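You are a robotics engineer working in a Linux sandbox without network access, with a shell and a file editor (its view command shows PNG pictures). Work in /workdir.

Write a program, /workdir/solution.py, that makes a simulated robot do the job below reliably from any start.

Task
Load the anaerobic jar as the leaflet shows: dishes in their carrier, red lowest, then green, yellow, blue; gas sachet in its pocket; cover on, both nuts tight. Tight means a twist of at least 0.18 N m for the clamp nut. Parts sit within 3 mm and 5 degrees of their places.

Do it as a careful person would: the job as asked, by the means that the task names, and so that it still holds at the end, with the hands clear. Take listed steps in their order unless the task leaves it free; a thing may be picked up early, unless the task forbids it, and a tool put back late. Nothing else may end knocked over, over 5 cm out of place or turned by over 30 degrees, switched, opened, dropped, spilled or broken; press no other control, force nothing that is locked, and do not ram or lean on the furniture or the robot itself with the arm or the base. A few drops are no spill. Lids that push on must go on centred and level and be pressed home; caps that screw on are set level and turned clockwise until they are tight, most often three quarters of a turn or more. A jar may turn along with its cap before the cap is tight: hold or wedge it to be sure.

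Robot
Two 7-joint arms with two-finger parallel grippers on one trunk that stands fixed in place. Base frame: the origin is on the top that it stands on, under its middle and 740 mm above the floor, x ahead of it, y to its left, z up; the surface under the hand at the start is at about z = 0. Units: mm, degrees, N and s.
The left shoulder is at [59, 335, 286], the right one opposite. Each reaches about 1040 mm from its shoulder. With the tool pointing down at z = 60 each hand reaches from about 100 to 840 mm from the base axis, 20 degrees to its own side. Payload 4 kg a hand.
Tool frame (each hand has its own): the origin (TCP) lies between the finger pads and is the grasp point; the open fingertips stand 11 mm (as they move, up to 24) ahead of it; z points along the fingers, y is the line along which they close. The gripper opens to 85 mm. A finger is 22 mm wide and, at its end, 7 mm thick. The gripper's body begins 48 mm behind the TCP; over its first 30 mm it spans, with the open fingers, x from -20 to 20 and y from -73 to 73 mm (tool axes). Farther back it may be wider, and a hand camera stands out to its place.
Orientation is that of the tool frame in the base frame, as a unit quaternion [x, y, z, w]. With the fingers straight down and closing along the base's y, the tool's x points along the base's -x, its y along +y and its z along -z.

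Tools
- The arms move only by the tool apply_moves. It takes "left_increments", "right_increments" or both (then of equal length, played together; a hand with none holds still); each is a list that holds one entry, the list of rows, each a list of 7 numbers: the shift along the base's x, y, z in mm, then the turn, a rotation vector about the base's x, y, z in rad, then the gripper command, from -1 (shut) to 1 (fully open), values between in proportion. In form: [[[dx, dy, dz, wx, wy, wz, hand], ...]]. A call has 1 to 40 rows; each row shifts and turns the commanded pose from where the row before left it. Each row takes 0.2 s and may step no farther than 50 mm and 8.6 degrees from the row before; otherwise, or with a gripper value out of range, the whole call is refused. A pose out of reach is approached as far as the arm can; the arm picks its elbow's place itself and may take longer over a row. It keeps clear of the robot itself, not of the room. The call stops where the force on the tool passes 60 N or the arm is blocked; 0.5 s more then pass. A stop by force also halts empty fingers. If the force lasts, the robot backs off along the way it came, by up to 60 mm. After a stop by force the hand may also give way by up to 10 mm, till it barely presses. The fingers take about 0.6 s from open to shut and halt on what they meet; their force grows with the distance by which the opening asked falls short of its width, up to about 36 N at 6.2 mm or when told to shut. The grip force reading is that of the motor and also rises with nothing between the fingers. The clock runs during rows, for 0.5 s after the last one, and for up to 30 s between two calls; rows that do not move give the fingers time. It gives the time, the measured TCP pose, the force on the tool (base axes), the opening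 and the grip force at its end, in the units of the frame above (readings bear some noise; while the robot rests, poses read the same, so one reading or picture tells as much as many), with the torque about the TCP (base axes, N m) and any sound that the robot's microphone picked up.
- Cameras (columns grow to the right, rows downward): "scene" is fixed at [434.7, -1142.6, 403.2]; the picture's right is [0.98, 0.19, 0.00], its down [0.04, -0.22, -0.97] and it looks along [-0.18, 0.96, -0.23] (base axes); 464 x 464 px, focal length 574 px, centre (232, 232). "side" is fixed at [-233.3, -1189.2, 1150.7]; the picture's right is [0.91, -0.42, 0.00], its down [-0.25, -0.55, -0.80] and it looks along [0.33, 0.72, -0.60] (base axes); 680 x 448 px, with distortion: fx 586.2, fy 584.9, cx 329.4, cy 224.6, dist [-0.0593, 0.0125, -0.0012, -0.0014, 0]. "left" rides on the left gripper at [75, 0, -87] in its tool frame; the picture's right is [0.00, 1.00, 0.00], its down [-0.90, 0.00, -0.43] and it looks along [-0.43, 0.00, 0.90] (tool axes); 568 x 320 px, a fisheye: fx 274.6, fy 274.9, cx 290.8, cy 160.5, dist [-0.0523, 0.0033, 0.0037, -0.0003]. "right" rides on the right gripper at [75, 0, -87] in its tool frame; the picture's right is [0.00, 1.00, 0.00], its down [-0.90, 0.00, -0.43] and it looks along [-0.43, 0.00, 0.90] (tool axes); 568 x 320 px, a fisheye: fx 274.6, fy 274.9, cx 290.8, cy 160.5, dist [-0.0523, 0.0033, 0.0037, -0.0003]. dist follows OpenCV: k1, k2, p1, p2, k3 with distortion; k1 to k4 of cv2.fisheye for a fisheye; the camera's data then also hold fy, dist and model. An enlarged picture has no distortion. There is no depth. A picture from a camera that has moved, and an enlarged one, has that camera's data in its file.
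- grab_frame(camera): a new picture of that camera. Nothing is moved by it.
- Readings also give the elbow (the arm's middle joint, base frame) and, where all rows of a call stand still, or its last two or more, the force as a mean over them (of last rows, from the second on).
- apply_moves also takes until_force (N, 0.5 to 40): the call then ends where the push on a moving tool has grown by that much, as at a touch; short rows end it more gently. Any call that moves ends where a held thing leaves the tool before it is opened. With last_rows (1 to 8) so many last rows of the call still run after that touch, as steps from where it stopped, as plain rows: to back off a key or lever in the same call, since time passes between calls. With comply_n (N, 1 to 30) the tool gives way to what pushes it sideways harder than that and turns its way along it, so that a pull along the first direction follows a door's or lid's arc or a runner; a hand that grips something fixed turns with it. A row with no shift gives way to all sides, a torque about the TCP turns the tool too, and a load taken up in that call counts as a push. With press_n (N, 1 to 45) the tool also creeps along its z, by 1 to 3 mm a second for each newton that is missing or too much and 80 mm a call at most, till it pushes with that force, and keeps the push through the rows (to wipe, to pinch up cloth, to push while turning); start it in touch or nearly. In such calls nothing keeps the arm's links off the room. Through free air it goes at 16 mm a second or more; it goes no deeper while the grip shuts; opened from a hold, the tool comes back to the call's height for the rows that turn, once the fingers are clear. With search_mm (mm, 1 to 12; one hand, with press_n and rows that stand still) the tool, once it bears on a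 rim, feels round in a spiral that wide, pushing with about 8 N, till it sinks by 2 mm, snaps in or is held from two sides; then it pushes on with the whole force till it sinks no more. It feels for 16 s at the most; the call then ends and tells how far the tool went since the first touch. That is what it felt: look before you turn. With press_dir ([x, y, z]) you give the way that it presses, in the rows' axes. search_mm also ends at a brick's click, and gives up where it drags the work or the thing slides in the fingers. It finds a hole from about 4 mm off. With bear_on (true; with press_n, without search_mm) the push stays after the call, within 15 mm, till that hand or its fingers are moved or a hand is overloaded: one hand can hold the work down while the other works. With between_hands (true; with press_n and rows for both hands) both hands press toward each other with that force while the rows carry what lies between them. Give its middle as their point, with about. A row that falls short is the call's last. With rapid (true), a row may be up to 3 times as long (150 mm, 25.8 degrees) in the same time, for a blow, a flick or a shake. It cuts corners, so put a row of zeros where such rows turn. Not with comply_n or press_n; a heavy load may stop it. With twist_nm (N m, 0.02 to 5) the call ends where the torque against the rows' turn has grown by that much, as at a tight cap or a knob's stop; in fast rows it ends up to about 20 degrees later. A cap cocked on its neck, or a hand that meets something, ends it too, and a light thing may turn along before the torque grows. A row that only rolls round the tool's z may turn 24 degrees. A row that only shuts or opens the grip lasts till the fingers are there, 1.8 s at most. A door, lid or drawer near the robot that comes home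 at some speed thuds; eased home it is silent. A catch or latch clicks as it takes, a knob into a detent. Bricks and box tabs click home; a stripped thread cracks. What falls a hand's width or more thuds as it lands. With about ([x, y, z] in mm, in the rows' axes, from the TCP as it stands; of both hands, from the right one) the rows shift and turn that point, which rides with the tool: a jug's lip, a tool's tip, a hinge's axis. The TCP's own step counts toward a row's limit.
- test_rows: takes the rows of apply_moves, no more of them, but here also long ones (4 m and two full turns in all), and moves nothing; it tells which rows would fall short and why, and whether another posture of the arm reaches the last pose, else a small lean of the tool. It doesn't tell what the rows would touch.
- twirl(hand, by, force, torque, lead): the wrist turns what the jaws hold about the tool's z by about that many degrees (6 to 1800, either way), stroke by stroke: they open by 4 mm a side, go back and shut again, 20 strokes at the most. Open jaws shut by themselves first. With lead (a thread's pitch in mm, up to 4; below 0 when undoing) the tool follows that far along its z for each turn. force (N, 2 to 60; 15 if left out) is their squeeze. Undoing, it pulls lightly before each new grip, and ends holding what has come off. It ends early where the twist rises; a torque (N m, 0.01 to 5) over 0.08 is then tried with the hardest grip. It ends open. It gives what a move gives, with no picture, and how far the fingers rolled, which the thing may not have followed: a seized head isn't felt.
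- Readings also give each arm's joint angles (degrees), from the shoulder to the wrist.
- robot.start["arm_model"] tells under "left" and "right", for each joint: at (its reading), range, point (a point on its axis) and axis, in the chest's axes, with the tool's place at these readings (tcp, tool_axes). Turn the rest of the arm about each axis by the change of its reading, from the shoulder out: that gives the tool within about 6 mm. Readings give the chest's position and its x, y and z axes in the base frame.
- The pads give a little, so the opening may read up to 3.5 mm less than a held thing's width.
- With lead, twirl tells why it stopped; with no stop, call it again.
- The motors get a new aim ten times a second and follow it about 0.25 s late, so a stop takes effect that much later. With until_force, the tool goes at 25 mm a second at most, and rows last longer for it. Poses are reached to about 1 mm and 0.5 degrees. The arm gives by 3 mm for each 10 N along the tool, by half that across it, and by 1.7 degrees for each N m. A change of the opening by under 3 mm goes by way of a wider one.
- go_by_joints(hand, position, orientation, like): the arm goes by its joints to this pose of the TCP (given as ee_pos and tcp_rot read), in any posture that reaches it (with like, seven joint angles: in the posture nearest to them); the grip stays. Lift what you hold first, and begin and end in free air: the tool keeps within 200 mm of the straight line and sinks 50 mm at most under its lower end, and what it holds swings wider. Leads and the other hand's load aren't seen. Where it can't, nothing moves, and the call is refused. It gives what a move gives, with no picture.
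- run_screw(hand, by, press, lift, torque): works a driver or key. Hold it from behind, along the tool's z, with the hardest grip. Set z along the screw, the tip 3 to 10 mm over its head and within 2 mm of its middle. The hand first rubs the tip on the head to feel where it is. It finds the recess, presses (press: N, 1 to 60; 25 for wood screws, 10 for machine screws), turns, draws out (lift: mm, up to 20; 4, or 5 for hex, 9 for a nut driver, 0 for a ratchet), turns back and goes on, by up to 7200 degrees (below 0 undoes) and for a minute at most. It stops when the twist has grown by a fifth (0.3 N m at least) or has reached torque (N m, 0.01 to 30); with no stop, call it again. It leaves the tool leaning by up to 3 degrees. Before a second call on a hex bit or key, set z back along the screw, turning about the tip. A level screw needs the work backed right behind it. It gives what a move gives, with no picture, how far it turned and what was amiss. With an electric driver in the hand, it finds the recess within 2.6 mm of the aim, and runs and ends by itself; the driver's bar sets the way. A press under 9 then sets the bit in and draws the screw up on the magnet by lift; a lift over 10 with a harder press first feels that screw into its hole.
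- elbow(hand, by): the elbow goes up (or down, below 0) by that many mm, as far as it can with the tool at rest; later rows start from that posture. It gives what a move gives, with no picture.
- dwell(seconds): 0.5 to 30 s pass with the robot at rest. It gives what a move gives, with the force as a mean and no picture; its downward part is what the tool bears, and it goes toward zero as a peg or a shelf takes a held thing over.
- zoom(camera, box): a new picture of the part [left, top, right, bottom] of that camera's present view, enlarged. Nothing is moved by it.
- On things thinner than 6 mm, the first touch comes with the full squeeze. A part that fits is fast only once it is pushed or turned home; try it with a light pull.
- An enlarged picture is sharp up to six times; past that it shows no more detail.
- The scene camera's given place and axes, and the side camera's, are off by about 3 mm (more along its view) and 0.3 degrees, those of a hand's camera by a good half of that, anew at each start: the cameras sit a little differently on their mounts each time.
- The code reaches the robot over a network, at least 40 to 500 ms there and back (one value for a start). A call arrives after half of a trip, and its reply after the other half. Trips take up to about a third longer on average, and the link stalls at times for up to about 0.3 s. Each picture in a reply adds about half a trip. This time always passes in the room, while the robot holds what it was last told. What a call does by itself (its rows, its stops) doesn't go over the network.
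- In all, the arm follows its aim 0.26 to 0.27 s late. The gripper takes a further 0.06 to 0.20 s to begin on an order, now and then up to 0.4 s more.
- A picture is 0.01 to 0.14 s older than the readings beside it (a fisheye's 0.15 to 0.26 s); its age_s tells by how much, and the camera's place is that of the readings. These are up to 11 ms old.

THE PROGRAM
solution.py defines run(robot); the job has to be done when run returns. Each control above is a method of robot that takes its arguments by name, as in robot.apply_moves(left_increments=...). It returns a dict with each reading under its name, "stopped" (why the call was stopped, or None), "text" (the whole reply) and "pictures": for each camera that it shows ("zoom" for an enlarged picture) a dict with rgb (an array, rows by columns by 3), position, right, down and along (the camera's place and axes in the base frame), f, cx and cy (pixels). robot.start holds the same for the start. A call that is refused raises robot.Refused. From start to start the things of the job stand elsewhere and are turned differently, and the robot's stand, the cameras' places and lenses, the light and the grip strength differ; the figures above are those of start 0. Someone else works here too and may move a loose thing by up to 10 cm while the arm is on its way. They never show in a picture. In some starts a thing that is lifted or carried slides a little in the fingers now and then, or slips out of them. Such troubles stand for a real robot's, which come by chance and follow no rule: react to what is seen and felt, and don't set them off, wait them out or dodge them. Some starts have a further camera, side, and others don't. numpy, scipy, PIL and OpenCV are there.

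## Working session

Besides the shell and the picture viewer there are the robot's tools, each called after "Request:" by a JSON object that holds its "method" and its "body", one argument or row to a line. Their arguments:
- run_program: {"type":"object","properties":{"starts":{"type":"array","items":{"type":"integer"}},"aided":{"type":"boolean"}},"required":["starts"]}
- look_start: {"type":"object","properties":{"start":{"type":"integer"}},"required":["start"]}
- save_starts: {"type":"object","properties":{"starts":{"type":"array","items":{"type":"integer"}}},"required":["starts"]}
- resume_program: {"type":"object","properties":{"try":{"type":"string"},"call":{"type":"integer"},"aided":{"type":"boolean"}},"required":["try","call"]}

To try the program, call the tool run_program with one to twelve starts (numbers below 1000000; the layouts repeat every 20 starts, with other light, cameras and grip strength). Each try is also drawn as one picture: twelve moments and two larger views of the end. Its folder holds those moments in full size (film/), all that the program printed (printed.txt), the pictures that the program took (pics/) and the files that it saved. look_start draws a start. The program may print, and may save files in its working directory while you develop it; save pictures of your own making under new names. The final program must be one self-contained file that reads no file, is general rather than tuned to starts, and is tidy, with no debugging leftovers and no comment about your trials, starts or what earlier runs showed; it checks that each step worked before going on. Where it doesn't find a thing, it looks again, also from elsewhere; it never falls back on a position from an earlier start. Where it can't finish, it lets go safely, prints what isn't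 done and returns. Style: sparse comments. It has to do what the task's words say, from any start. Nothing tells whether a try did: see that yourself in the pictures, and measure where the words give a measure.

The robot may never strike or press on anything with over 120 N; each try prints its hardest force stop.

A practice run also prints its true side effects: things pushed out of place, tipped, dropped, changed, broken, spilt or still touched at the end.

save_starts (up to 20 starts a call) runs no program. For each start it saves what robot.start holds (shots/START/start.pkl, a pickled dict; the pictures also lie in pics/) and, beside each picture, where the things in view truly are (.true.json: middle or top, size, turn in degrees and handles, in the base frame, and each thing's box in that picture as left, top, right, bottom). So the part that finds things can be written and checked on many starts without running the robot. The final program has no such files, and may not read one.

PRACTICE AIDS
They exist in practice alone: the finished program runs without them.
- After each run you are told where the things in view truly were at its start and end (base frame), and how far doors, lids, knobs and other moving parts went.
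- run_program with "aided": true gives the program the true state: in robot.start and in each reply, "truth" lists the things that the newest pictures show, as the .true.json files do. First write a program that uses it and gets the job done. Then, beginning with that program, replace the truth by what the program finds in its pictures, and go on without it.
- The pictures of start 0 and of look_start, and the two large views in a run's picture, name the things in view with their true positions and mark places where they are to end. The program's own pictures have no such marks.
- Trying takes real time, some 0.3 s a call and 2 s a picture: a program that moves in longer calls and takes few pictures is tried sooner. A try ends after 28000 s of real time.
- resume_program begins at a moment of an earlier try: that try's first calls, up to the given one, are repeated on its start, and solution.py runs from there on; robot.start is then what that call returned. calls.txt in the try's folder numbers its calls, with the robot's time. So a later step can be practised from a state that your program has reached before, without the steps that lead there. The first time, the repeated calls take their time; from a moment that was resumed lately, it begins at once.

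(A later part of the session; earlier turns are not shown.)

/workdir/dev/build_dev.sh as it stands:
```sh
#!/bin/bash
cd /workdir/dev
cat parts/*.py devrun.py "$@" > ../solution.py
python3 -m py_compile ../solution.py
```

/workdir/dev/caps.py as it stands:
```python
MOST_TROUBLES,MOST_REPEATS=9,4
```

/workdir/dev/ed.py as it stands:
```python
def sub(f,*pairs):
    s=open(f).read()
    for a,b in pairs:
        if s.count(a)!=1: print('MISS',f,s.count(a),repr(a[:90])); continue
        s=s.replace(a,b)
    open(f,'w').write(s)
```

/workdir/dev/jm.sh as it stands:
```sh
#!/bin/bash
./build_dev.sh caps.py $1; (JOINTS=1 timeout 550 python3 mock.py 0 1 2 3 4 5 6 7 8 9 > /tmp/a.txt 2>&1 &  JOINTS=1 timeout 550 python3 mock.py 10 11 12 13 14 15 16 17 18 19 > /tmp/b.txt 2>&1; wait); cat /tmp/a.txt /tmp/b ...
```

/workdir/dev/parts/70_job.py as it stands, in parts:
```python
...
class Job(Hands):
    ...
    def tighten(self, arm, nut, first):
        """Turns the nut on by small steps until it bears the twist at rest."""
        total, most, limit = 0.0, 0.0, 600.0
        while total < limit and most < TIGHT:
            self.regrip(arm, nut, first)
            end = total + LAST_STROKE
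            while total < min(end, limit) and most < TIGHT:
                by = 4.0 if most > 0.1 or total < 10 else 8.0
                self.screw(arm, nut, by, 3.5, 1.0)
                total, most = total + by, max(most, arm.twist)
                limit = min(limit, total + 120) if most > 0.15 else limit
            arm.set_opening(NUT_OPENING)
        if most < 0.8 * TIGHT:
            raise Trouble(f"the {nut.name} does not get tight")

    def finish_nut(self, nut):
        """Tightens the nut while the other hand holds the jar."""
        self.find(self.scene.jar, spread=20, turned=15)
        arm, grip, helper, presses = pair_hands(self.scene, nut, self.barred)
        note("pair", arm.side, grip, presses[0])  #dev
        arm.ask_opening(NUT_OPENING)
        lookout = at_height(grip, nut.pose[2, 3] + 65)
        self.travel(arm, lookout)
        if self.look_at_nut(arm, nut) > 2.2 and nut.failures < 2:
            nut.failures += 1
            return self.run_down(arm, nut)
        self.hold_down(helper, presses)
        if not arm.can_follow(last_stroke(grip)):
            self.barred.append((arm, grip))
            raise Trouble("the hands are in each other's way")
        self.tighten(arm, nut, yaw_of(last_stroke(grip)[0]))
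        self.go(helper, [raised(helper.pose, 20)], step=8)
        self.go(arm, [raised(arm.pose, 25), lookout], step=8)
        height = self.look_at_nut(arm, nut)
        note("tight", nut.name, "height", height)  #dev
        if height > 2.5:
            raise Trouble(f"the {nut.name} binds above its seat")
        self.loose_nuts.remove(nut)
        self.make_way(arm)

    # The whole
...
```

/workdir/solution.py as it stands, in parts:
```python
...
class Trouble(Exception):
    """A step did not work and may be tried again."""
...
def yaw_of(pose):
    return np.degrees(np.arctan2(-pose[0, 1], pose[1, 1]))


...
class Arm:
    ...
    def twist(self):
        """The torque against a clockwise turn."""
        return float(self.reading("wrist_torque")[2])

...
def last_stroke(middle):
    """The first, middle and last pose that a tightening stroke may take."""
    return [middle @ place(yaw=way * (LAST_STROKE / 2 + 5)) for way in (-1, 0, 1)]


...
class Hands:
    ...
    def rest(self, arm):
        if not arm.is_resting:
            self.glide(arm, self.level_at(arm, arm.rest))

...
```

```bash
cd /workdir/runs/037_start117; grep "RESULT\|exit\|STOP\|Trace\|Error\|While" log.txt | sed 's/, 0.0\]/]/g; s/\.0,/,/g' | cut -c1-220; cd ../../dev; ./jm.sh | cut -c1-190
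```

```text
[35 1279s] RESULT 0 [371, 59, 0, 155.0] right [295.78, 94.08, 157.1, -30.0] [0.66, 0.85, 10.0] choice 0 [431.62, 58.28, 190.15, -145, 35.0] err 0.25 stroke True exit True True gap 160
[66 1335s] RESULT 0 [371, 59, 0, 155.0] left [446.22, 23.92, 157.1, -150.0] [0.89, 1.13, 21.0] choice 0 [307.92, 66.47, 190.15, 5, 35.0] err 0.76 stroke True exit True True gap 188
[84 1366s] RESULT 1 [381, -76, 0, 176.0] left [298.2, -70.21, 157.1, 30.0] [0.64, 0.88, 30.0] choice 0 [439.79, -100.05, 190.15, 146, 35.0] err 1.32 stroke True exit True True gap 186
[116 1425s] RESULT 1 [381, -76, 0, 176.0] right [463.8, -81.79, 157.1, -150.0] [0.89, 1.13, 35.0] choice 0 [318.06, -84.57, 190.15, -4, 35.0] err 2.17 stroke True exit True True gap 189
[141 1467s] RESULT 2 [348, -30, 0, -172.0] left [265.81, -41.55, 157.1, 60.0] [0.89, 1.04, 18.0] choice 0 [410.51, -41.3, 190.15, 158, 35.0] err 1.55 stroke True exit True True gap 187
[165 1509s] RESULT 2 [348, -30, 0, -172.0] left [430.19, -18.45, 157.1, 150.0] [0.89, 1.13, 26.0] choice 0 [288.22, -51.47, 190.15, 8, 35.0] err 0.52 stroke True exit True True gap 193
[192 1556s] RESULT 3 [444, 69, 0, 177.0] right [361.11, 73.34, 157.1, -30.0] [0.57, 0.68, 6.0] choice 0 [471.83, 122.86, 190.15, -153, 35.0] err 0.55 stroke True exit True True gap 167
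[223 1612s] RESULT 3 [444, 69, 0, 177.0] left [526.89, 64.66, 157.1, -150.0] [0.89, 1.13, 34.0] choice 0 [381.22, 59.33, 190.15, -3, 35.0] err 1.46 stroke True exit True True gap 192
[246 1652s] RESULT 4 [318, -47, 0, 24.0] left [393.82, -13.24, 157.1, 150.0] [0.89, 1.06, 22.0] choice 0 [265.33, -77.01, 190.15, -6, 35.0] err 1.04 stroke True exit True True gap 183
[265 1684s] RESULT 4 [318, -47, 0, 24.0] left [242.18, -80.76, 157.1, 30.0] [0.73, 0.86, 21.0] choice 0 [378.62, -47.34, 190.15, 144, 35.0] err 1.07 stroke True exit True True gap 174
[282 1713s] RESULT 5 [326, -7, 0, 172.0] left [243.81, 4.55, 157.1, 60.0] [0.89, 1.11, 24.0] choice 0 [389.38, -2.84, 190.15, 172, 35.0] err 1.18 stroke True exit True True gap 191
[315 1769s] RESULT 5 [326, -7, 0, 172.0] right [408.19, -18.55, 157.1, 180.0] [0.89, 1.13, 29.0] choice 0 [266.22, 14.47, 190.15, -8, 35.0] err 0.47 stroke True exit True True gap 193
[341 1814s] RESULT 6 [449, -83, 0, -173.0] left [366.62, -93.12, 157.1, 30.0] [0.58, 0.63, 4.0] choice 0 [480.52, -134.79, 190.15, 157, 35.0] err 0.8 stroke True exit True True gap 165
[372 1872s] RESULT 6 [449, -83, 0, -173.0] right [531.38, -72.88, 157.1, -150.0] [0.89, 1.01, 28.0] choice 0 [395.81, -53.91, 190.15, 7, 35.0] err 1.69 stroke True exit True True gap 178
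[398 1918s] RESULT 7 [398, -47, 0, 170.0] left [316.26, -32.59, 157.1, 30.0] [0.59, 0.83, 26.0] choice 0 [456.99, -70.54, 190.15, 170, 35.0] err 1.24 stroke True exit True True gap 182
[429 1975s] RESULT 7 [398, -47, 0, 170.0] right [479.74, -61.41, 157.1, 180.0] [0.89, 1.13, 37.0] choice 0 [339.01, -23.46, 190.15, -10, 35.0] err 0.88 stroke True exit True True gap 191
[463 2033s] RESULT 8 [274.69, 40.84, 0, 3.81] left [357.51, 46.36, 157.1, 180.0] [0.89, 0.93, 15.0] choice 0 [215.82, 16.99, 190.15, 33.81, 35.0] err 1.29 stroke True exit True True gap 188
[483 2067s] RESULT 8 [274.69, 40.84, 0, 3.81] left [191.87, 35.32, 157.1, 60.0] [0.89, 1.13, 27.0] choice 0 [335.88, 57.88, 190.15, -176.19, 35.0] err 1.15 stroke True exit True True gap 188
[509 2112s] RESULT 9 [317.67, -23.55, 0, 48.07] left [373.13, 38.2, 157.1, 180.0] [0.89, 0.89, 30.0] choice 0 [254.54, -30.54, 190.15, 18.07, 35.0] err 0.39 stroke True exit True True gap 181
[537 2160s] RESULT 9 [317.67, -23.55, 0, 48.07] right [262.21, -85.3, 157.1, -30.0] [0.54, 0.76, 37.0] choice 0 [372.78, 8.04, 190.15, -161.93, 35.0] err 0.85 stroke True exit True True gap 186
[562 2205s] RESULT 10 [347.09, -107.83, 0, -9.69] right [428.91, -121.8, 157.1, 180.0] [0.89, 1.13, 34.0] choice 0 [283.61, -110.12, 190.15, -9.69, 35.0] err 1.42 stroke True exit True True gap 189
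[587 2246s] RESULT 10 [347.09, -107.83, 0, -9.69] left [265.27, -93.86, 157.1, 60.0] [0.89, 0.97, 25.0] choice 0 [406.21, -131.05, 190.15, 170.31, 35.0] err 1.28 stroke True exit True True gap 170
[613 2291s] RESULT 11 [455, 85, 0, -95.0] right [447.77, 2.32, 157.1, 150.0] [0.88, 1.13, 41.0] choice 0 [447.53, 148.08, 190.15, -95, 35.0] err 0.46 stroke True exit True True gap 191
[639 2335s] RESULT 11 [455, 85, 0, -95.0] left [462.23, 167.68, 157.1, -150.0] [0.89, 1.13, 42.0] choice 0 [436.69, 24.18, 190.15, 85, 35.0] err 0.13 stroke True exit True True gap 190

0 True 1039 s 74 pics 686 calls 3 detours 0 20 [] wall (158, 'left', 432, 58, 149) elbows 12 ('left', 494, 323, 218, 451, 49) ('right', 364, 1026, 280, -400, 400)
1 True 1000 s 72 pics 662 calls 2 detours 0 14 [] wall (172, 'right', 543, 33, 174) elbows 10 ('left', 398, 304, 294, 398, 332) ('right', 406, 178, 316, -363, 375)
2 True 1054 s 74 pics 683 calls 3 detours 0 16 [] wall (142, 'right', 440, -100, 149) elbows 9 ('left', 351, 979, 303, 378, 391) ('right', 410, 418, 295, -381, 389)
3 True 969 s 70 pics 632 calls 1 detours 0 16 [] wall (165, 'right', 411, -41, 149) elbows 12 ('left', 398, 471, 280, 400, 400) ('right', 428, 185, 280, -400, 400)
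4 True 1082 s 74 pics 692 calls 3 detours 0 15 [] wall (155, 'left', 472, 123, 149) elbows 14 ('left', 353, 404, 280, 400, 400) ('right', 405, 175, 325, -357, 367)
5 True 956 s 72 pics 629 calls 2 detours 0 15 [] wall (229, 'right', 546, -58, 192) elbows 9 ('left', 342, 213, 355, 309, 273) ('right', 432, 177, 313, -369, 376)
6 True 1083 s 74 pics 708 calls 2 detours 1 14 [] wall (257, 'left', 508, 165, 194) elbows 14 ('left', 493, 239, 154, 441, 27) ('right', 403, 193, 331, -341, 362)
7 True 1000 s 74 pics 655 calls 3 detours 0 15 [] wall (249, 'right', 508, 12, 189) elbows 9 ('left', 369, 265, 280, 400, 400) ('right', 426, 179, 299, -384, 386)
8 True 1066 s 76 pics 704 calls 4 detours 0 15 [] wall (249, 'left', 490, 121, 106) elbows 10 ('left', 388, 838, 304, 169, 163) ('right', 429, 165, 280, -400, 400)
9 True 971 s 70 pics 636 calls 1 detours 0 12 [] wall (224, 'right', 492, 82, 113) elbows 8 ('left', 386, 379, 309, 353, 348) ('right', 391, 675, 280, -400, 400)
10 True 967 s 70 pics 633 calls 1 detours 0 16 [] wall (210, 'left', 530, 282, 174) elbows 9 ('left', 345, 254, 344, 337, 172) ('right', 431, 355, 298, -383, 385)
11 True 1017 s 74 pics 670 calls 3 detours 0 17 [] wall (213, 'left', 532, -51, 174) elbows 9 ('left', 389, 184, 316, 361, 370) ('right', 418, 153, 308, -371, 378)
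12 True 938 s 70 pics 620 calls 1 detours 0 13 [] wall (245, 'left', 509, 118, 106) elbows 6 ('left', 377, 261, 343, 325, 101) ('right', 407, 177, 280, -400, 400)
13 True 1011 s 76 pics 680 calls 4 detours 0 16 [] wall (187, 'left', 346, 340, 26) elbows 9 ('left', 415, 139, 307, 365, 370) ('right', 413, 557, 280, -400, 400)
14 True 1013 s 70 pics 661 calls 0 detours 1 18 [] wall (48, 'right', 380, -350, 400) elbows 11 ('left', 420, 306, 589, 518, 24) ('right', 406, 718, 280, -400, 400)
15 True 1075 s 74 pics 708 calls 3 detours 0 18 [] wall (209, 'left', 526, 216, 174) elbows 16 ('left', 428, 142, 280, 400, 400) ('right', 401, 173, 325, -355, 367)
16 True 1030 s 72 pics 673 calls 2 detours 0 15 [] wall (144, 'right', 389, -3, 149) elbows 11 ('left', 372, 610, 289, 394, 385) ('right', 390, 327, 280, -400, 400)
17 True 1066 s 76 pics 693 calls 4 detours 0 15 [] wall (130, 'right', 481, -135, 149) elbows 14 ('left', 433, 219, 518, 404, 26) ('right', 389, 184, 280, -400, 400)
18 True 925 s 70 pics 613 calls 1 detours 0 12 [] wall (160, 'right', 422, -34, 149) elbows 6 ('left', 353, 489, 310, 321, 347) ('right', 421, 173, 280, -400, 400)
19 True 907 s 68 pics 596 calls 0 detours 0 11 [] wall (98, 'right', 457, -71, 149) elbows 7 ('left', 373, 481, 284, 396, 397) ('right', 338, 61, 394, -313, 400)
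```

```bash
cd /workdir/dev; cat > /tmp/e.py <<'EOF'
from ed import sub
sub('parts/70_job.py',
('''        """Turns the nut on by small steps until it bears the twist at rest."""''','''        """Turns the nut on by small steps until it bears the twist at rest; returns that twist."""'''),
('''            raise Trouble(f"the {nut.name} does not get tight")
''','''            raise Trouble(f"the {nut.name} does not get tight")
        return most
'''),
('''        self.tighten(arm, nut, yaw_of(last_stroke(grip)[0]))
''','''        twist = self.tighten(arm, nut, yaw_of(last_stroke(grip)[0]))
'''),
('''        self.loose_nuts.remove(nut)
''','''        self.loose_nuts.remove(nut)
        print(f"The {nut.name} is tight at {twist:.2f} N m.")
'''))
EOF
PYTHONPATH=. python3 /tmp/e.py; ./build_dev.sh caps.py; python3 mock.py 17 | tail -4; python3 build_final.py; cp ../solution.py /workdir/dev/final_v1.py; grep -n "#\|note(\|keep(\|open(" ../solution.py | cut -c1-150; sed -n '/def finish_nut/,/# The whole/p;/def end/,$p' ../solution.py
```

```text
The first nut is tight at 0.31 N m.
The second nut is tight at 0.31 N m.
The jar is loaded and closed.
   True 1033 s 76 pics 673 calls 4 detours 0 16 []
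unused ['_']
undefined set()
1923 lines; longest 126 over 120: 23 over 130: 0
86:# ---------------------------------------------------------------- pictures and edge fitting
343:# ---------------------------------------------------------------- the parts
588:# ---------------------------------------------------------------- arms
807:# ---------------------------------------------------------------- the bench from above
880:        # A leaflet leans back from its lower edge.
895:# ---------------------------------------------------------------- planning
1143:# ---------------------------------------------------------------- moving and looking
1259:            # A held cover hides the jar's lugs unless its ears run along them.
1455:# ---------------------------------------------------------------- the job
1467:    # Taking up and setting down
1566:    # Placing
1681:    # Nuts
1817:    # The whole
    def ends(self, goals, grips):
        """The arms and grips that can set the part down, each with the goal that suits it best."""
        options = [max((Move(self.rated(arm, goal @ grip.pose, grip.width + 6, self.tight), arm, grip, goal=goal)
                        for goal in goals), key=lambda move: move.score, default=Move(-1.0))
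                   for arm in self.scene.arms for grip in grips]
        return [option for option in options if option.score > 0]

    def direct(self, source, ends):
        moves = [Move(-1.0)]
        for end, twin in itertools.product(ends, self.part.twins(source)):
            score = self.rated(end.arm, twin @ end.grip.pose, end.grip.width + 18, self.loose)
            if score > 0:
                worth = min(score, end.score) + 0.1 * (score + end.score - 2) - end.grip.cost
                moves.append(Move(worth, end.arm, end.grip, twin, end.goal))
        return max(moves, key=lambda move: move.score)

    def free_spots(self):
        """Poses on the bench with room round them, the handiest first."""
        obstacles = self.scene.obstacles(without=self.part)
        spots = box_points((160, -300, 0), (560, 400, 0), 20)[:, :2]
        room = cKDTree(obstacles[:, :2]).query(spots)[0] - self.part.kind.radius
        worth = np.minimum(room, 70) - np.linalg.norm(spots - self.part.pose[:2, 3], axis=1) / 15
        chosen = []
        for k in np.argsort(-worth):
            if room[k] > 25 and all(np.linalg.norm(spots[k] - other) > 55 for other in chosen):
                chosen.append(spots[k])
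        return [place(x, y, 0, yaw) for x, y in chosen for yaw in range(0, 360, 30)]

    def by_way_of(self, onward, takes=None):
        """The best move to a free spot, given how well things go on from there."""
        source = self.part.pose
        if takes is None:
            takes = sorted(self.takes(source, self.part.kind.grips), key=lambda move: move.grip.cost - move.score)
        takes = [move for arm in self.scene.arms for move in [take for take in takes if take.arm is arm][:4]]
        best = Move(-1.0)
        for count, spot in enumerate(self.free_spots()):
            if count >= 200 and best.score > 0.45:
                break
            ahead = onward(spot)
            for take in takes if ahead > best.score else ():
                there = self.rated(take.arm, spot @ take.grip.pose, take.grip.width + 10, self.loose)
                first = min(take.score, there) - take.grip.cost
                score = min(first, ahead) + 0.1 * (first + ahead - 2) - apart(spot, source) / 4000
                if min(there, ahead) > 0 and score > best.score:
                    best = Move(score, take.arm, take.grip, take.source, spot)
        return best


# ---------------------------------------------------------------- moving and looking

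class Hands:
    """Takes the arms about the bench and finds the parts with their cameras."""

    def __init__(self, robot):
        self.link = Link(robot)
        self.arms = [Arm(self.link, side) for side in ("left", "right")]
        self.scene = Scene(self.arms)
        self.barred = []
        self.surveys, self.charted = 0, False

    def other(self, arm):
        return next(other for other in self.arms if other is not arm)

    def hang(self, arm, pose):
        """How far the hand or its load comes below the TCP."""
        load = self.scene.held_by(arm)
        points = [[0, 0, tip_ahead(0)], *(carry(load.offset, load.kind.solid) if load else [])]
        return -np.min(np.array(points) @ pose[2, :3])

    def above(self, arm, pose, level=CRUISE):
        return at_height(pose, max(pose[2, 3], level + self.hang(arm, pose)))

    def level_at(self, arm, pose):
        """The pose, but leaning as the hand now does if it has a load to keep level."""
        if not self.scene.held_by(arm):
            return pose
        return place(*pose[:3, 3], yaw_of(pose) - yaw_of(arm.pose)) @ place(*-arm.pose[:3, 3]) @ arm.pose

    def route(self, arm, goal):
        """Poses that lead to the goal clear of the things and of the other arm, or None."""
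        obstacles, load, other = self.scene.obstacles(), self.scene.held_by(arm), self.other(arm)
        detours = [[], [arm.drawn_in(arm.pose), arm.drawn_in(goal)],
                   [self.level_at(arm, tool(370, 220 * arm.outward, 0, 180))]]
        if max(arm.pose[2, 3], goal[2, 3]) > CHARTED_HEIGHT:
            detours.pop(0)
        cruise = max([CRUISE, *(part.pose[2, 3] + part.kind.height + 12 for part in self.scene.placed())])
        for level, stops in itertools.product(cruise + np.array([0, 70, 140]), detours):
            marks = [self.above(arm, pose, level) for pose in (arm.pose, *stops, goal)]
            way = [pose for start, end in zip(marks, marks[1:]) for pose in arm.sweep(start, end)]
            room = [clearance(pose, arm.opening, obstacles, load) for pose in way]
            free = min(room) > min(0, room[0] - 1, room[-1] - 1) and (stops is detours[-1] or all(map(arm.leeway, way)))
            if free and (other.is_resting or arm.gap(way, other) > ARMS_APART) and arm.can_follow([*way, goal]):
                return [*way, goal]
        return None

    def write_off(self, part):
        """Takes the part for fallen; it is looked for again."""
        part.offset, part.holder = place(*part.pose[:2, 3], 0, yaw_of(part.pose)), None
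        part.lost = part.handled = True
        for thing in (part, *self.scene.riders(part)):
            thing.seated = False

    def check_load(self, arm):
        load = self.scene.held_by(arm)
        if load and arm.opening < load.grip.width - 6:
            self.write_off(load)
            raise Trouble(f"the {load.name} slipped out of the fingers")

    def go(self, arm, poses, **options):
        stopped = arm.follow(poses, **options)
        self.check_load(arm)
        if stopped:
            raise Trouble(f"the {arm.side} arm met something; {stopped}")

    def glide(self, arm, goal):
        way = self.route(arm, goal)
        if not way:
            self.barred.append((arm, goal))
            raise Trouble(f"the {arm.side} hand has no way there")
        while way:
            arm.raise_elbow(70)
            count = arm.safe_count(way)
            leg, way = way[:count], way[count:]
            self.go(arm, leg, pause=0 if way else 2)

    def rest(self, arm):
        if not arm.is_resting:
            self.glide(arm, self.level_at(arm, arm.rest))

    def make_way(self, arm):
        """Takes the other arm to rest, after this one if that stands in its way."""
        other = self.other(arm)
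        if not (arm.is_resting or other.is_resting or self.route(other, self.level_at(other, other.rest))):
            self.rest(arm)
        self.rest(other)

    def travel(self, arm, goal):
        self.make_way(arm)
        self.glide(arm, goal)
        if np.linalg.norm(arm.pose[:3, 3] - goal[:3, 3]) > 8 or np.linalg.norm(turn_between(arm.pose, goal)) > 4:
            self.barred.append((arm, goal))
            raise Trouble(f"the {arm.side} arm fell short")

    def viewpoint(self, arm, part, attitude, angle):
        """The pose with this attitude from which the camera has the part at that angle from the tool's axis."""
        middle = carry(part.pose, [0, 0, part.kind.height / 2])
        load, level = self.scene.held_by(arm), max(CRUISE, part.pose[2, 3] + part.kind.height + 15)
        if part is self.scene.jar and self.scene.cover.holder is part:
            middle, level = middle + [0, 0, 55], 275
        elif part.kind is STUD:
            level = 172
        elif part.kind.radius > 60 and not load:
            level += 45
        pose = self.above(arm, at_height(attitude, 0), level)
        eye, ray = carry(pose, CAMERA_AT), pose[:3, :3] @ [-np.sin(np.radians(angle)), 0, np.cos(np.radians(angle))]
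        return place(*(middle - eye - ray * (middle[2] - eye[2]) / ray[2])) @ pose

    def viewpoints(self, part, arms, liked=None):
        """Arms and poses for a look at the part, the handiest first."""
        found = []
        for arm in arms:
            load, start = self.scene.held_by(arm), arm.pose if liked is None else liked
            attitude = start if load else tool(0, 0, 0, yaw_of(start))
            angles = (20, 8, 32) if not load else {COVER: (0,), NUT: (4, 12)}.get(load.kind, (6, 12))
            # A held cover hides the jar's lugs unless its ears run along them.
            yaws = (0, -12, 12, -168, 168, 180) if load is self.scene.cover else range(-180, 180, 30)
            obstacles = self.scene.obstacles(arm)
            for yaw, angle in itertools.product(yaws, angles):
                pose = self.viewpoint(arm, part, place(yaw=yaw) @ attitude, angle)
                score = rate(arm, pose, arm.opening, obstacles, load)
                if score > 0 and not is_barred(arm, pose, self.barred):
                    effort = abs(yaw) / 700 + abs(angle - angles[0]) / 150 + apart(pose, arm.pose) / 3000
                    found.append((score - effort - 0.1 * arm.is_resting, arm, pose))
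        return [(arm, pose) for _, arm, pose in sorted(found, key=lambda entry: -entry[0])]

    def picture(self, arm, box=None, subject=None):
        if box is None:
            picture = self.link.call("grab_frame", camera=arm.side)["pictures"][arm.side]
        else:
            picture = self.link.call("zoom", camera=arm.side, box=box)["pictures"]["zoom"]
        view = View(picture, arm.mount, arm.pose, arm.opening)
        load = self.scene.held_by(arm)
        if load and load is not subject:
            view.hide(carry(load.pose, load.kind.solid))
        return view

    def close_up(self, arm, part, margin):
        solids = [drum(kind.radius, kind.height) for kind in part.guises] if len(part.guises) > 1 else [part.kind.solid]
        points = carry(part.pose, np.vstack(solids))
        pixels = arm.first_view.project(carry(arm.first_view.tool @ inverse(arm.pose), points))
        size = np.array(arm.first_view.rgb.shape[1::-1])
        spare = margin * arm.first_view.focal[0] / np.linalg.norm(points.mean(0) - carry(arm.pose, CAMERA_AT))
        half = np.minimum(max(48, np.ptp(pixels, axis=0).max() / 2 + spare), size / 2)
        centre = np.clip((pixels.min(0) + pixels.max(0)) / 2, half, size - half)
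        return self.picture(arm, [int(v) for v in (*(centre - half), *(centre + half))], part)

    def match(self, view, part, spread, turned, free=FLAT):
        """Looks for the part in the view near where it should be, and notes its place and how it lies."""
        fits = [(part.pose, 0.0, part.kind)]
        for kind in part.guises:
            edges, most = self.scene.shape(part) if kind is part.kind else kind.edges, min(turned, kind.period / 2)
            yaws = np.arange(-most, most + 0.1, 5 if kind.radius < 60 else 3)
            for start in (part.pose, *search(view, edges, part.pose, spread, yaws, min(2.0, kind.radius / 6))):
                with contextlib.suppress(Trouble):
                    fits.append((*fit([view], edges, start, free, FINE if kind is STUD else COARSE), kind))
        pose, share, kind = max(fits, key=lambda entry: entry[1] * (abs(entry[0][2, 3] - part.pose[2, 3]) < 9))
        if share < (0.7 if part in self.scene.dishes else 0.55):
            return False
        if kind in (CARRIER, COVER) and part.holder is None and view.is_speckled(carry(pose, drum(kind.radius, 1))):
            return False
        if kind is FLAT_SACHET and part.lost:
            pose = min(pose, pose @ place(yaw=180),
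                       key=lambda way: view.sample(view.project(carry(way, SACHET_TITLE))).mean())
        part.kind = kind
        self.scene.note_place(part, pose)
        x, y, _ = np.abs(carry(inverse(pose), view.camera[:3, 3]))
        edge_on = kind is SACHET and y < 0.6 * (x - 15)
        return not edge_on

    def look_for(self, part, arms=None, liked=None, spread=14, turned=180, free=FLAT, sides=3):
        """Goes to look at the part, from other sides too if need be; returns the view that showed it, if any."""
        tried = []
        for arm, pose in self.viewpoints(part, arms or self.arms, liked):
            if len(tried) < sides and all(abs(wrap(yaw_of(pose) - yaw)) > 50 for yaw in tried):
                tried.append(yaw_of(pose))
                self.travel(arm, pose)
                view = self.close_up(arm, part, spread)
                if self.match(view, part, spread, turned, free):
                    return view
        return None

    def find(self, part, *args, **options):
        view, root = self.look_for(part, *args, **options), part.root()
        if view:
            return view
        if part in self.scene.berths and root not in (part, self.scene.stand) and self.look_for(root, spread=8, turned=6):
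            self.write_off(part)
        else:
            root.lost = True
        raise Trouble(f"the {part.name} is not where it was expected")

    def calibrate(self, arm):
        """Finds how the camera sits on the hand from views of the jar at different wrist angles."""
        jar, views = self.scene.jar, []
        options = [pose for _, pose in self.viewpoints(jar, [arm])]
        chosen = options[:1]

        def novelty(pose):
            return min(100, *(abs(wrap(yaw_of(pose) - yaw_of(other))) for other in chosen))

        while options and len(chosen) < 3:
            chosen.append(max(options, key=novelty))
        chosen.sort(key=arm.roll, reverse=bool(arm.roll(arm.pose) > 0))
        for pose in chosen:
            self.travel(arm, pose)
            view, before = self.close_up(arm, jar, 12), jar.pose
            if self.match(view, jar, 14, 9, LEVEL):
                jar.offset[2, 3] = 0.0
                views = [*views, view] if apart(before, jar.pose) < 8 else [view]
        jar.lost = len(views) < 2
        if jar.lost:
            raise Trouble("the jar is not where it was expected")
        pose, share = fit(views, JAR.edges, jar.pose, ranges=(4, 3, 2, 1.5, 0.8, 0.6), mounts=True)
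< truncated lines 284-560 >
...art.twins(seat)), key=ease)
        self.find(receiver, [arm], receiver.pose @ seat @ inverse(part.offset), 12, 10, LEVEL if part.kind is COVER else FLAT)
        self.scene.jar.offset[2, 3] = 0.0
        if ease(seat) <= 0:
            part.failures += 2
            raise Trouble(f"this grip does not take the {part.name} to its place")
        return seat, receiver.pose @ seat

    def hover(self, arm, part, pose):
        """Brings the held part to the pose and makes up for how it lies in the fingers."""
        self.travel(arm, pose @ inverse(part.offset))
        if not self.measure_hold(arm, part) and not part.failures:
            raise Trouble(f"the {part.name} has shifted in the fingers")
        self.go(arm, [pose @ inverse(part.offset)], step=5)

    def insert(self, arm, berth):
        part, receiver = berth.part, berth.receiver
        seat, goal = self.aim(arm, berth)
        if receiver is self.scene.carrier:
            aside = goal @ place(0, -7)
            self.hover(arm, part, at_height(aside, 114))
            self.go(arm, [at_height(aside, 76) @ inverse(part.offset)], step=5, until_force=3)
        else:
            self.hover(arm, part, at_height(goal, CRUISE))
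        left = self.lower(arm, part, goal, berth.mouth, berth.push)
        if left is None or left > 3.5:
            raise Trouble(f"the {part.name} did not come to its seat")
        self.let_go(arm, part, receiver)
        part.offset = seat
        self.go(arm, [self.above(arm, arm.pose)], pause=2)

    def inspect(self, arm, berth):
        """Checks by a picture that the part sits on a seat, with any dishes still right in it."""
        part, receiver, stack = berth.part, berth.receiver, self.scene.riders(berth.part)
        view, turned = self.close_up(arm, receiver, 6), 180 if part in self.scene.dishes else 10
        if not (self.match(view, receiver, 4, 3) and self.match(view, part, 4, turned)):
            view = self.find(receiver, spread=8, turned=6)
            if not (self.match(view, part, 6, turned) or self.look_for(part, spread=6)):
                self.write_off(part)
                raise Trouble(f"the {part.name} is not to be seen in its place")
        part.seated = berth.is_met() and all(self.scene.berths[dish].is_met()
                                             for dish in stack[-1:] if self.match(view, dish, 4, 30))
        if not part.seated:
            for dish in stack:
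                dish.seated = False
            raise Trouble(f"the {part.name} does not sit right")

    # Nuts

    def stroke(self, arm, axis):
        """The yaw at which a clockwise stroke round the axis begins, and the stroke's length."""
        middle = tool(*axis, NUT_SEAT + NUT_GRIP, -arm.roll(tool(*axis, NUT_SEAT + NUT_GRIP, 0)))
        obstacles = self.scene.obstacles(arm, self.scene.jar)
        rolls = np.arange(120, -121, -30)
        free = [rate(arm, middle @ place(yaw=-roll), NUT_OPENING, obstacles) > 0 for roll in rolls]
        runs = [[roll for roll, _ in run] for good, run in itertools.groupby(zip(rolls, free), lambda pair: pair[1]) if good]
        run = max(runs, key=len, default=[])
        if len(run) < 3:
            raise Cramped("the hand has no room to turn the nut")
        return yaw_of(middle) + run[0], float(run[0] - run[-1])

    def start_nut(self, arm, berth):
        """Sets the held nut on its stud and turns it until the thread holds it."""
        nut = berth.part
        stud = Part("stud", STUD)
        stud.holder, stud.offset = berth.receiver, self.aim(arm, berth)[0]
        self.find(stud, [arm], spread=2.5, turned=0, free=FLAT[:2], sides=2)
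        goal = stud.pose
        yaw, length = self.stroke(arm, goal[:2, 3])
        goal = goal @ place(yaw=yaw - yaw_of(goal @ inverse(nut.offset)))
        self.hover(arm, nut, raised(goal, 32))
        left = self.lower(arm, nut, goal, berth.mouth, berth.push)
        if left is None or not 4 < left < berth.mouth - 0.4:
            raise Trouble(f"the {nut.name} did not find its stud")
        poses = [raised(goal, left - 1.5 * share) @ place(yaw=-length * share) @ inverse(nut.offset)
                 for share in np.linspace(0, 1, int(length / 8) + 1)[1:]]
        arm.follow(poses, twist_nm=0.12)
        self.check_load(arm)
        self.let_go(arm, nut, berth.receiver)
        nut.seated, nut.failures = True, 0

    def look_at_nut(self, arm, nut):
        """Looks at a nut on its stud from just above; returns how far over its seat it is."""
        self.go(arm, [at_height(arm.pose, nut.pose[2, 3] + 65)], pause=2)
        if not self.match(self.close_up(arm, nut, 6), nut, 5, 15, LEVEL):
            if not self.look_for(nut, [arm], spread=6, free=LEVEL):
                self.find(self.scene.jar, spread=8, turned=6)
                self.write_off(nut)
                raise Trouble(f"the {nut.name} is not to be seen on its stud")
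        return nut.pose[2, 3] - NUT_SEAT

    def regrip(self, arm, nut, yaw):
        """Rolls the open hand back to this yaw and shuts it on the nut."""
        pose = tool(*nut.pose[:2, 3], max(nut.pose[2, 3], NUT_SEAT) + NUT_GRIP, yaw)
        arm.ask_opening(NUT_OPENING)
        arm.spin(arm.roll(arm.pose) - arm.roll(pose), 23.5)
        arm.raise_elbow(130)
        self.go(arm, [pose], step=5, until_force=5)
        arm.set_opening(0)
        self.check_grip(arm, nut)

    @staticmethod
    def check_grip(arm, nut):
        if not 22 < arm.opening < 29:
            arm.set_opening(NUT_OPENING)
            raise Trouble(f"the fingers are not on the {nut.name}")

    def screw(self, arm, nut, by, step, limit):
        """Turns the gripped nut on; returns how far it went and whether the twist stopped it."""
        before = arm.roll(arm.pose)
        stopped = arm.spin(by, step, PITCH * by / 360, twist_nm=limit)
        turned = before - arm.roll(arm.pose)
        nut.seen_at(place(*nut.pose[:2, 3], nut.pose[2, 3] - PITCH * turned / 360, yaw_of(arm.pose) - 15))
        self.check_grip(arm, nut)
        return turned, bool(stopped)

    def run_down(self, arm, nut):
        """Spins a started nut down until it meets the cover."""
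        first, length = self.stroke(arm, nut.pose[:2, 3])
        stalls = 0
        while stalls < 3 and nut.pose[2, 3] > NUT_SEAT - 0.8:
            close = nut.pose[2, 3] < NUT_SEAT + 1.8
            self.regrip(arm, nut, first)
            _, stopped = self.screw(arm, nut, length, 12 if close else 23.5, 0.1)
            stalls += 3 if close and (stopped or arm.twist > 0.13) else stopped
            arm.set_opening(NUT_OPENING)
        nut.offset[2, 3] = max(nut.offset[2, 3], NUT_SEAT)
        self.go(arm, [raised(arm.pose, 25)], step=8)

    def hold_down(self, arm, poses):
        """Presses the shut fingers on the cover, so that the jar cannot turn along with a nut."""
        pose = next((pose for pose in poses if self.route(arm, raised(pose, 12))), None)
        if pose is None:
            self.barred += [(arm, pose) for pose in poses]
            raise Trouble(f"the {arm.side} hand has no way to the cover")
        arm.ask_opening(0)
        self.glide(arm, raised(pose, 12))
        arm.follow([raised(pose, -4)], step=3, until_force=3)
        arm.play(arm.still(6), press_n=HOLD_DOWN, press_dir=[0, 0, -1], bear_on=True)
        if arm.reading("ft_force")[2] < HOLD_DOWN / 2 or abs(arm.pose[2, 3] - pose[2, 3]) > 6:
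            self.barred.append((arm, pose))
            raise Trouble("the hand does not bear on the cover")

    def tighten(self, arm, nut, first):
        """Turns the nut on by small steps until it bears the twist at rest; returns that twist."""
        total, most, limit = 0.0, 0.0, 600.0
        while total < limit and most < TIGHT:
            self.regrip(arm, nut, first)
            end = total + LAST_STROKE
            while total < min(end, limit) and most < TIGHT:
                by = 4.0 if most > 0.1 or total < 10 else 8.0
                self.screw(arm, nut, by, 3.5, 1.0)
                total, most = total + by, max(most, arm.twist)
                limit = min(limit, total + 120) if most > 0.15 else limit
            arm.set_opening(NUT_OPENING)
        if most < 0.8 * TIGHT:
            raise Trouble(f"the {nut.name} does not get tight")
        return most

    def finish_nut(self, nut):
    def finish_nut(self, nut):
        """Tightens the nut while the other hand holds the jar."""
        """Tightens the nut while the other hand holds the jar."""
        self.find(self.scene.jar, spread=20, turned=15)
        self.find(self.scene.jar, spread=20, turned=15)
        arm, grip, helper, presses = pair_hands(self.scene, nut, self.barred)
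        arm, grip, helper, presses = pair_hands(self.scene, nut, self.barred)
        arm.ask_opening(NUT_OPENING)
        arm.ask_opening(NUT_OPENING)
        lookout = at_height(grip, nut.pose[2, 3] + 65)
        lookout = at_height(grip, nut.pose[2, 3] + 65)
        self.travel(arm, lookout)
        self.travel(arm, lookout)
        if self.look_at_nut(arm, nut) > 2.2 and nut.failures < 2:
        if self.look_at_nut(arm, nut) > 2.2 and nut.failures < 2:
            nut.failures += 1
            nut.failures += 1
            return self.run_down(arm, nut)
            return self.run_down(arm, nut)
        self.hold_down(helper, presses)
        self.hold_down(helper, presses)
        if not arm.can_follow(last_stroke(grip)):
        if not arm.can_follow(last_stroke(grip)):
            self.barred.append((arm, grip))
            self.barred.append((arm, grip))
            raise Trouble("the hands are in each other's way")
            raise Trouble("the hands are in each other's way")
        twist = self.tighten(arm, nut, yaw_of(last_stroke(grip)[0]))
        twist = self.tighten(arm, nut, yaw_of(last_stroke(grip)[0]))
        self.go(helper, [raised(helper.pose, 20)], step=8)
        self.go(helper, [raised(helper.pose, 20)], step=8)
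        self.go(arm, [raised(arm.pose, 25), lookout], step=8)
        self.go(arm, [raised(arm.pose, 25), lookout], step=8)
        height = self.look_at_nut(arm, nut)
        height = self.look_at_nut(arm, nut)
        if height > 2.5:
        if height > 2.5:
            raise Trouble(f"the {nut.name} binds above its seat")
            raise Trouble(f"the {nut.name} binds above its seat")
        self.loose_nuts.remove(nut)
        self.loose_nuts.remove(nut)
        print(f"The {nut.name} is tight at {twist:.2f} N m.")
        print(f"The {nut.name} is tight at {twist:.2f} N m.")
        self.make_way(arm)
        self.make_way(arm)


    # The whole
    # The whole

    def advance(self):
        """Does the next thing that is left; returns False when nothing is."""
        scene = self.scene
        berth = next((berth for berth in scene.berths.values() if not berth.part.seated), None)
        nut = next((nut for nut in self.loose_nuts if nut.seated), None)
        held = next((part for part in scene.parts if part.holder in self.arms), None)
        self.current = held or (berth.part if berth else nut)
        if not self.charted or any(part.lost for part in scene.parts):
            self.take_stock()
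        elif not all(arm.calibrated for arm in self.arms):
            self.calibrate(max((arm for arm in self.arms if not arm.calibrated), key=lambda arm: apart(arm.pose, arm.rest)))
        elif held and held is berth.part and held.grip in berth.grips:
            self.deliver(held.holder, berth)
        elif held:
            self.put_aside(held.holder, held)
        elif berth:
            self.fetch(berth)
        elif nut:
            self.finish_nut(nut)
        else:
            return False
        return True

    def fetch(self, berth):
        """Takes the part in hand, or first does what that waits for."""
        part, scene = berth.part, self.scene
        stack = scene.riders(scene.carrier) if berth.receiver is scene.carrier else []
        if berth.receiver is scene.carrier:
            self.clear_carrier(berth)
        if stack and not stack[-1].seated:
            self.unload(stack[-1])
        elif isinstance(part.kind, Fallen):
            self.tip_up(part)
        elif part.kind is NUT and part.holder is scene.jar and np.linalg.norm(berth.miss()[:2, 3]) < 3:
            part.seated = True
        else:
            self.bring(part, berth.receiver, scene.goals(part), berth.grips)

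    def deliver(self, arm, berth):
        if berth.part.kind is NUT:
            self.start_nut(arm, berth)
            self.look_at_nut(arm, berth.part)
            self.run_down(arm, berth.part)
        else:
            self.insert(arm, berth)
            self.inspect(arm, berth)

    def recover(self):
        """Lifts the hands clear, and sets down a part that has failed too often in its grip."""
        for arm in self.arms:
            part = self.scene.held_by(arm)
            if self.above(arm, arm.pose)[2, 3] > arm.pose[2, 3] + 1:
                self.go(arm, [self.above(arm, arm.pose)], step=5, until_force=15)
            if part and part.failures >= 3:
                self.put_aside(arm, part)
                part.failures = 1

    def begin(self):
        for arm in self.arms:
            arm.follow([at_height(arm.pose, arm.rest[2, 3])])
        for arm in self.arms:
            try:
                arm.unwind()
            except Trouble:
                self.rest(arm)

    def end(self):
        for arm in self.arms * 3:
            try:
                self.recover()
                if self.scene.held_by(arm):
                    self.put_aside(arm, self.scene.held_by(arm))
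                self.make_way(arm)
            except Trouble as trouble:
                print(f"While clearing away: {trouble}.")

    def work(self):
        troubles, steps = [], [self.begin]
        while len(troubles) < MOST_TROUBLES:
            try:
                if steps:
                    steps.pop()()
                if not self.advance():
                    break
            except Trouble as trouble:
                print(f"Trying again: {trouble}.")
                gist = str(trouble).split(";")[0]
                troubles, steps = [*troubles, gist], [self.recover]
                if self.current:
                    self.current.failures += 1
                if isinstance(trouble, Cramped):
                    self.barred.clear()
                if isinstance(trouble, Cramped) or troubles[-3:].count(gist) == 3:
                    self.charted = False
                if troubles[-MOST_REPEATS:].count(gist) == MOST_REPEATS:
                    break
        self.end()
        return ([f"the {part.name} is not in its place" for part in self.scene.berths if not part.seated]
                + [f"the {nut.name} is not tight" for nut in self.loose_nuts])


def run(robot):
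    undone = Job(robot).work()
    print(f"Not done: {'; '.join(undone)}." if undone else "The jar is loaded and closed.")
```

```bash
cd /workdir; cmp solution.py dev/final_v1.py && echo same; wc -l solution.py; python3 -c "import ast;ast.parse(open('solution.py').read());print('ok')"; grep -n "open(\|np.load\|pickle\|imwrite\|truth" solution.py | head; ls /workdir
```

```text
same
1922 solution.py
ok
__pycache__
dev
pics
runs
shots
solution.py
start0
```

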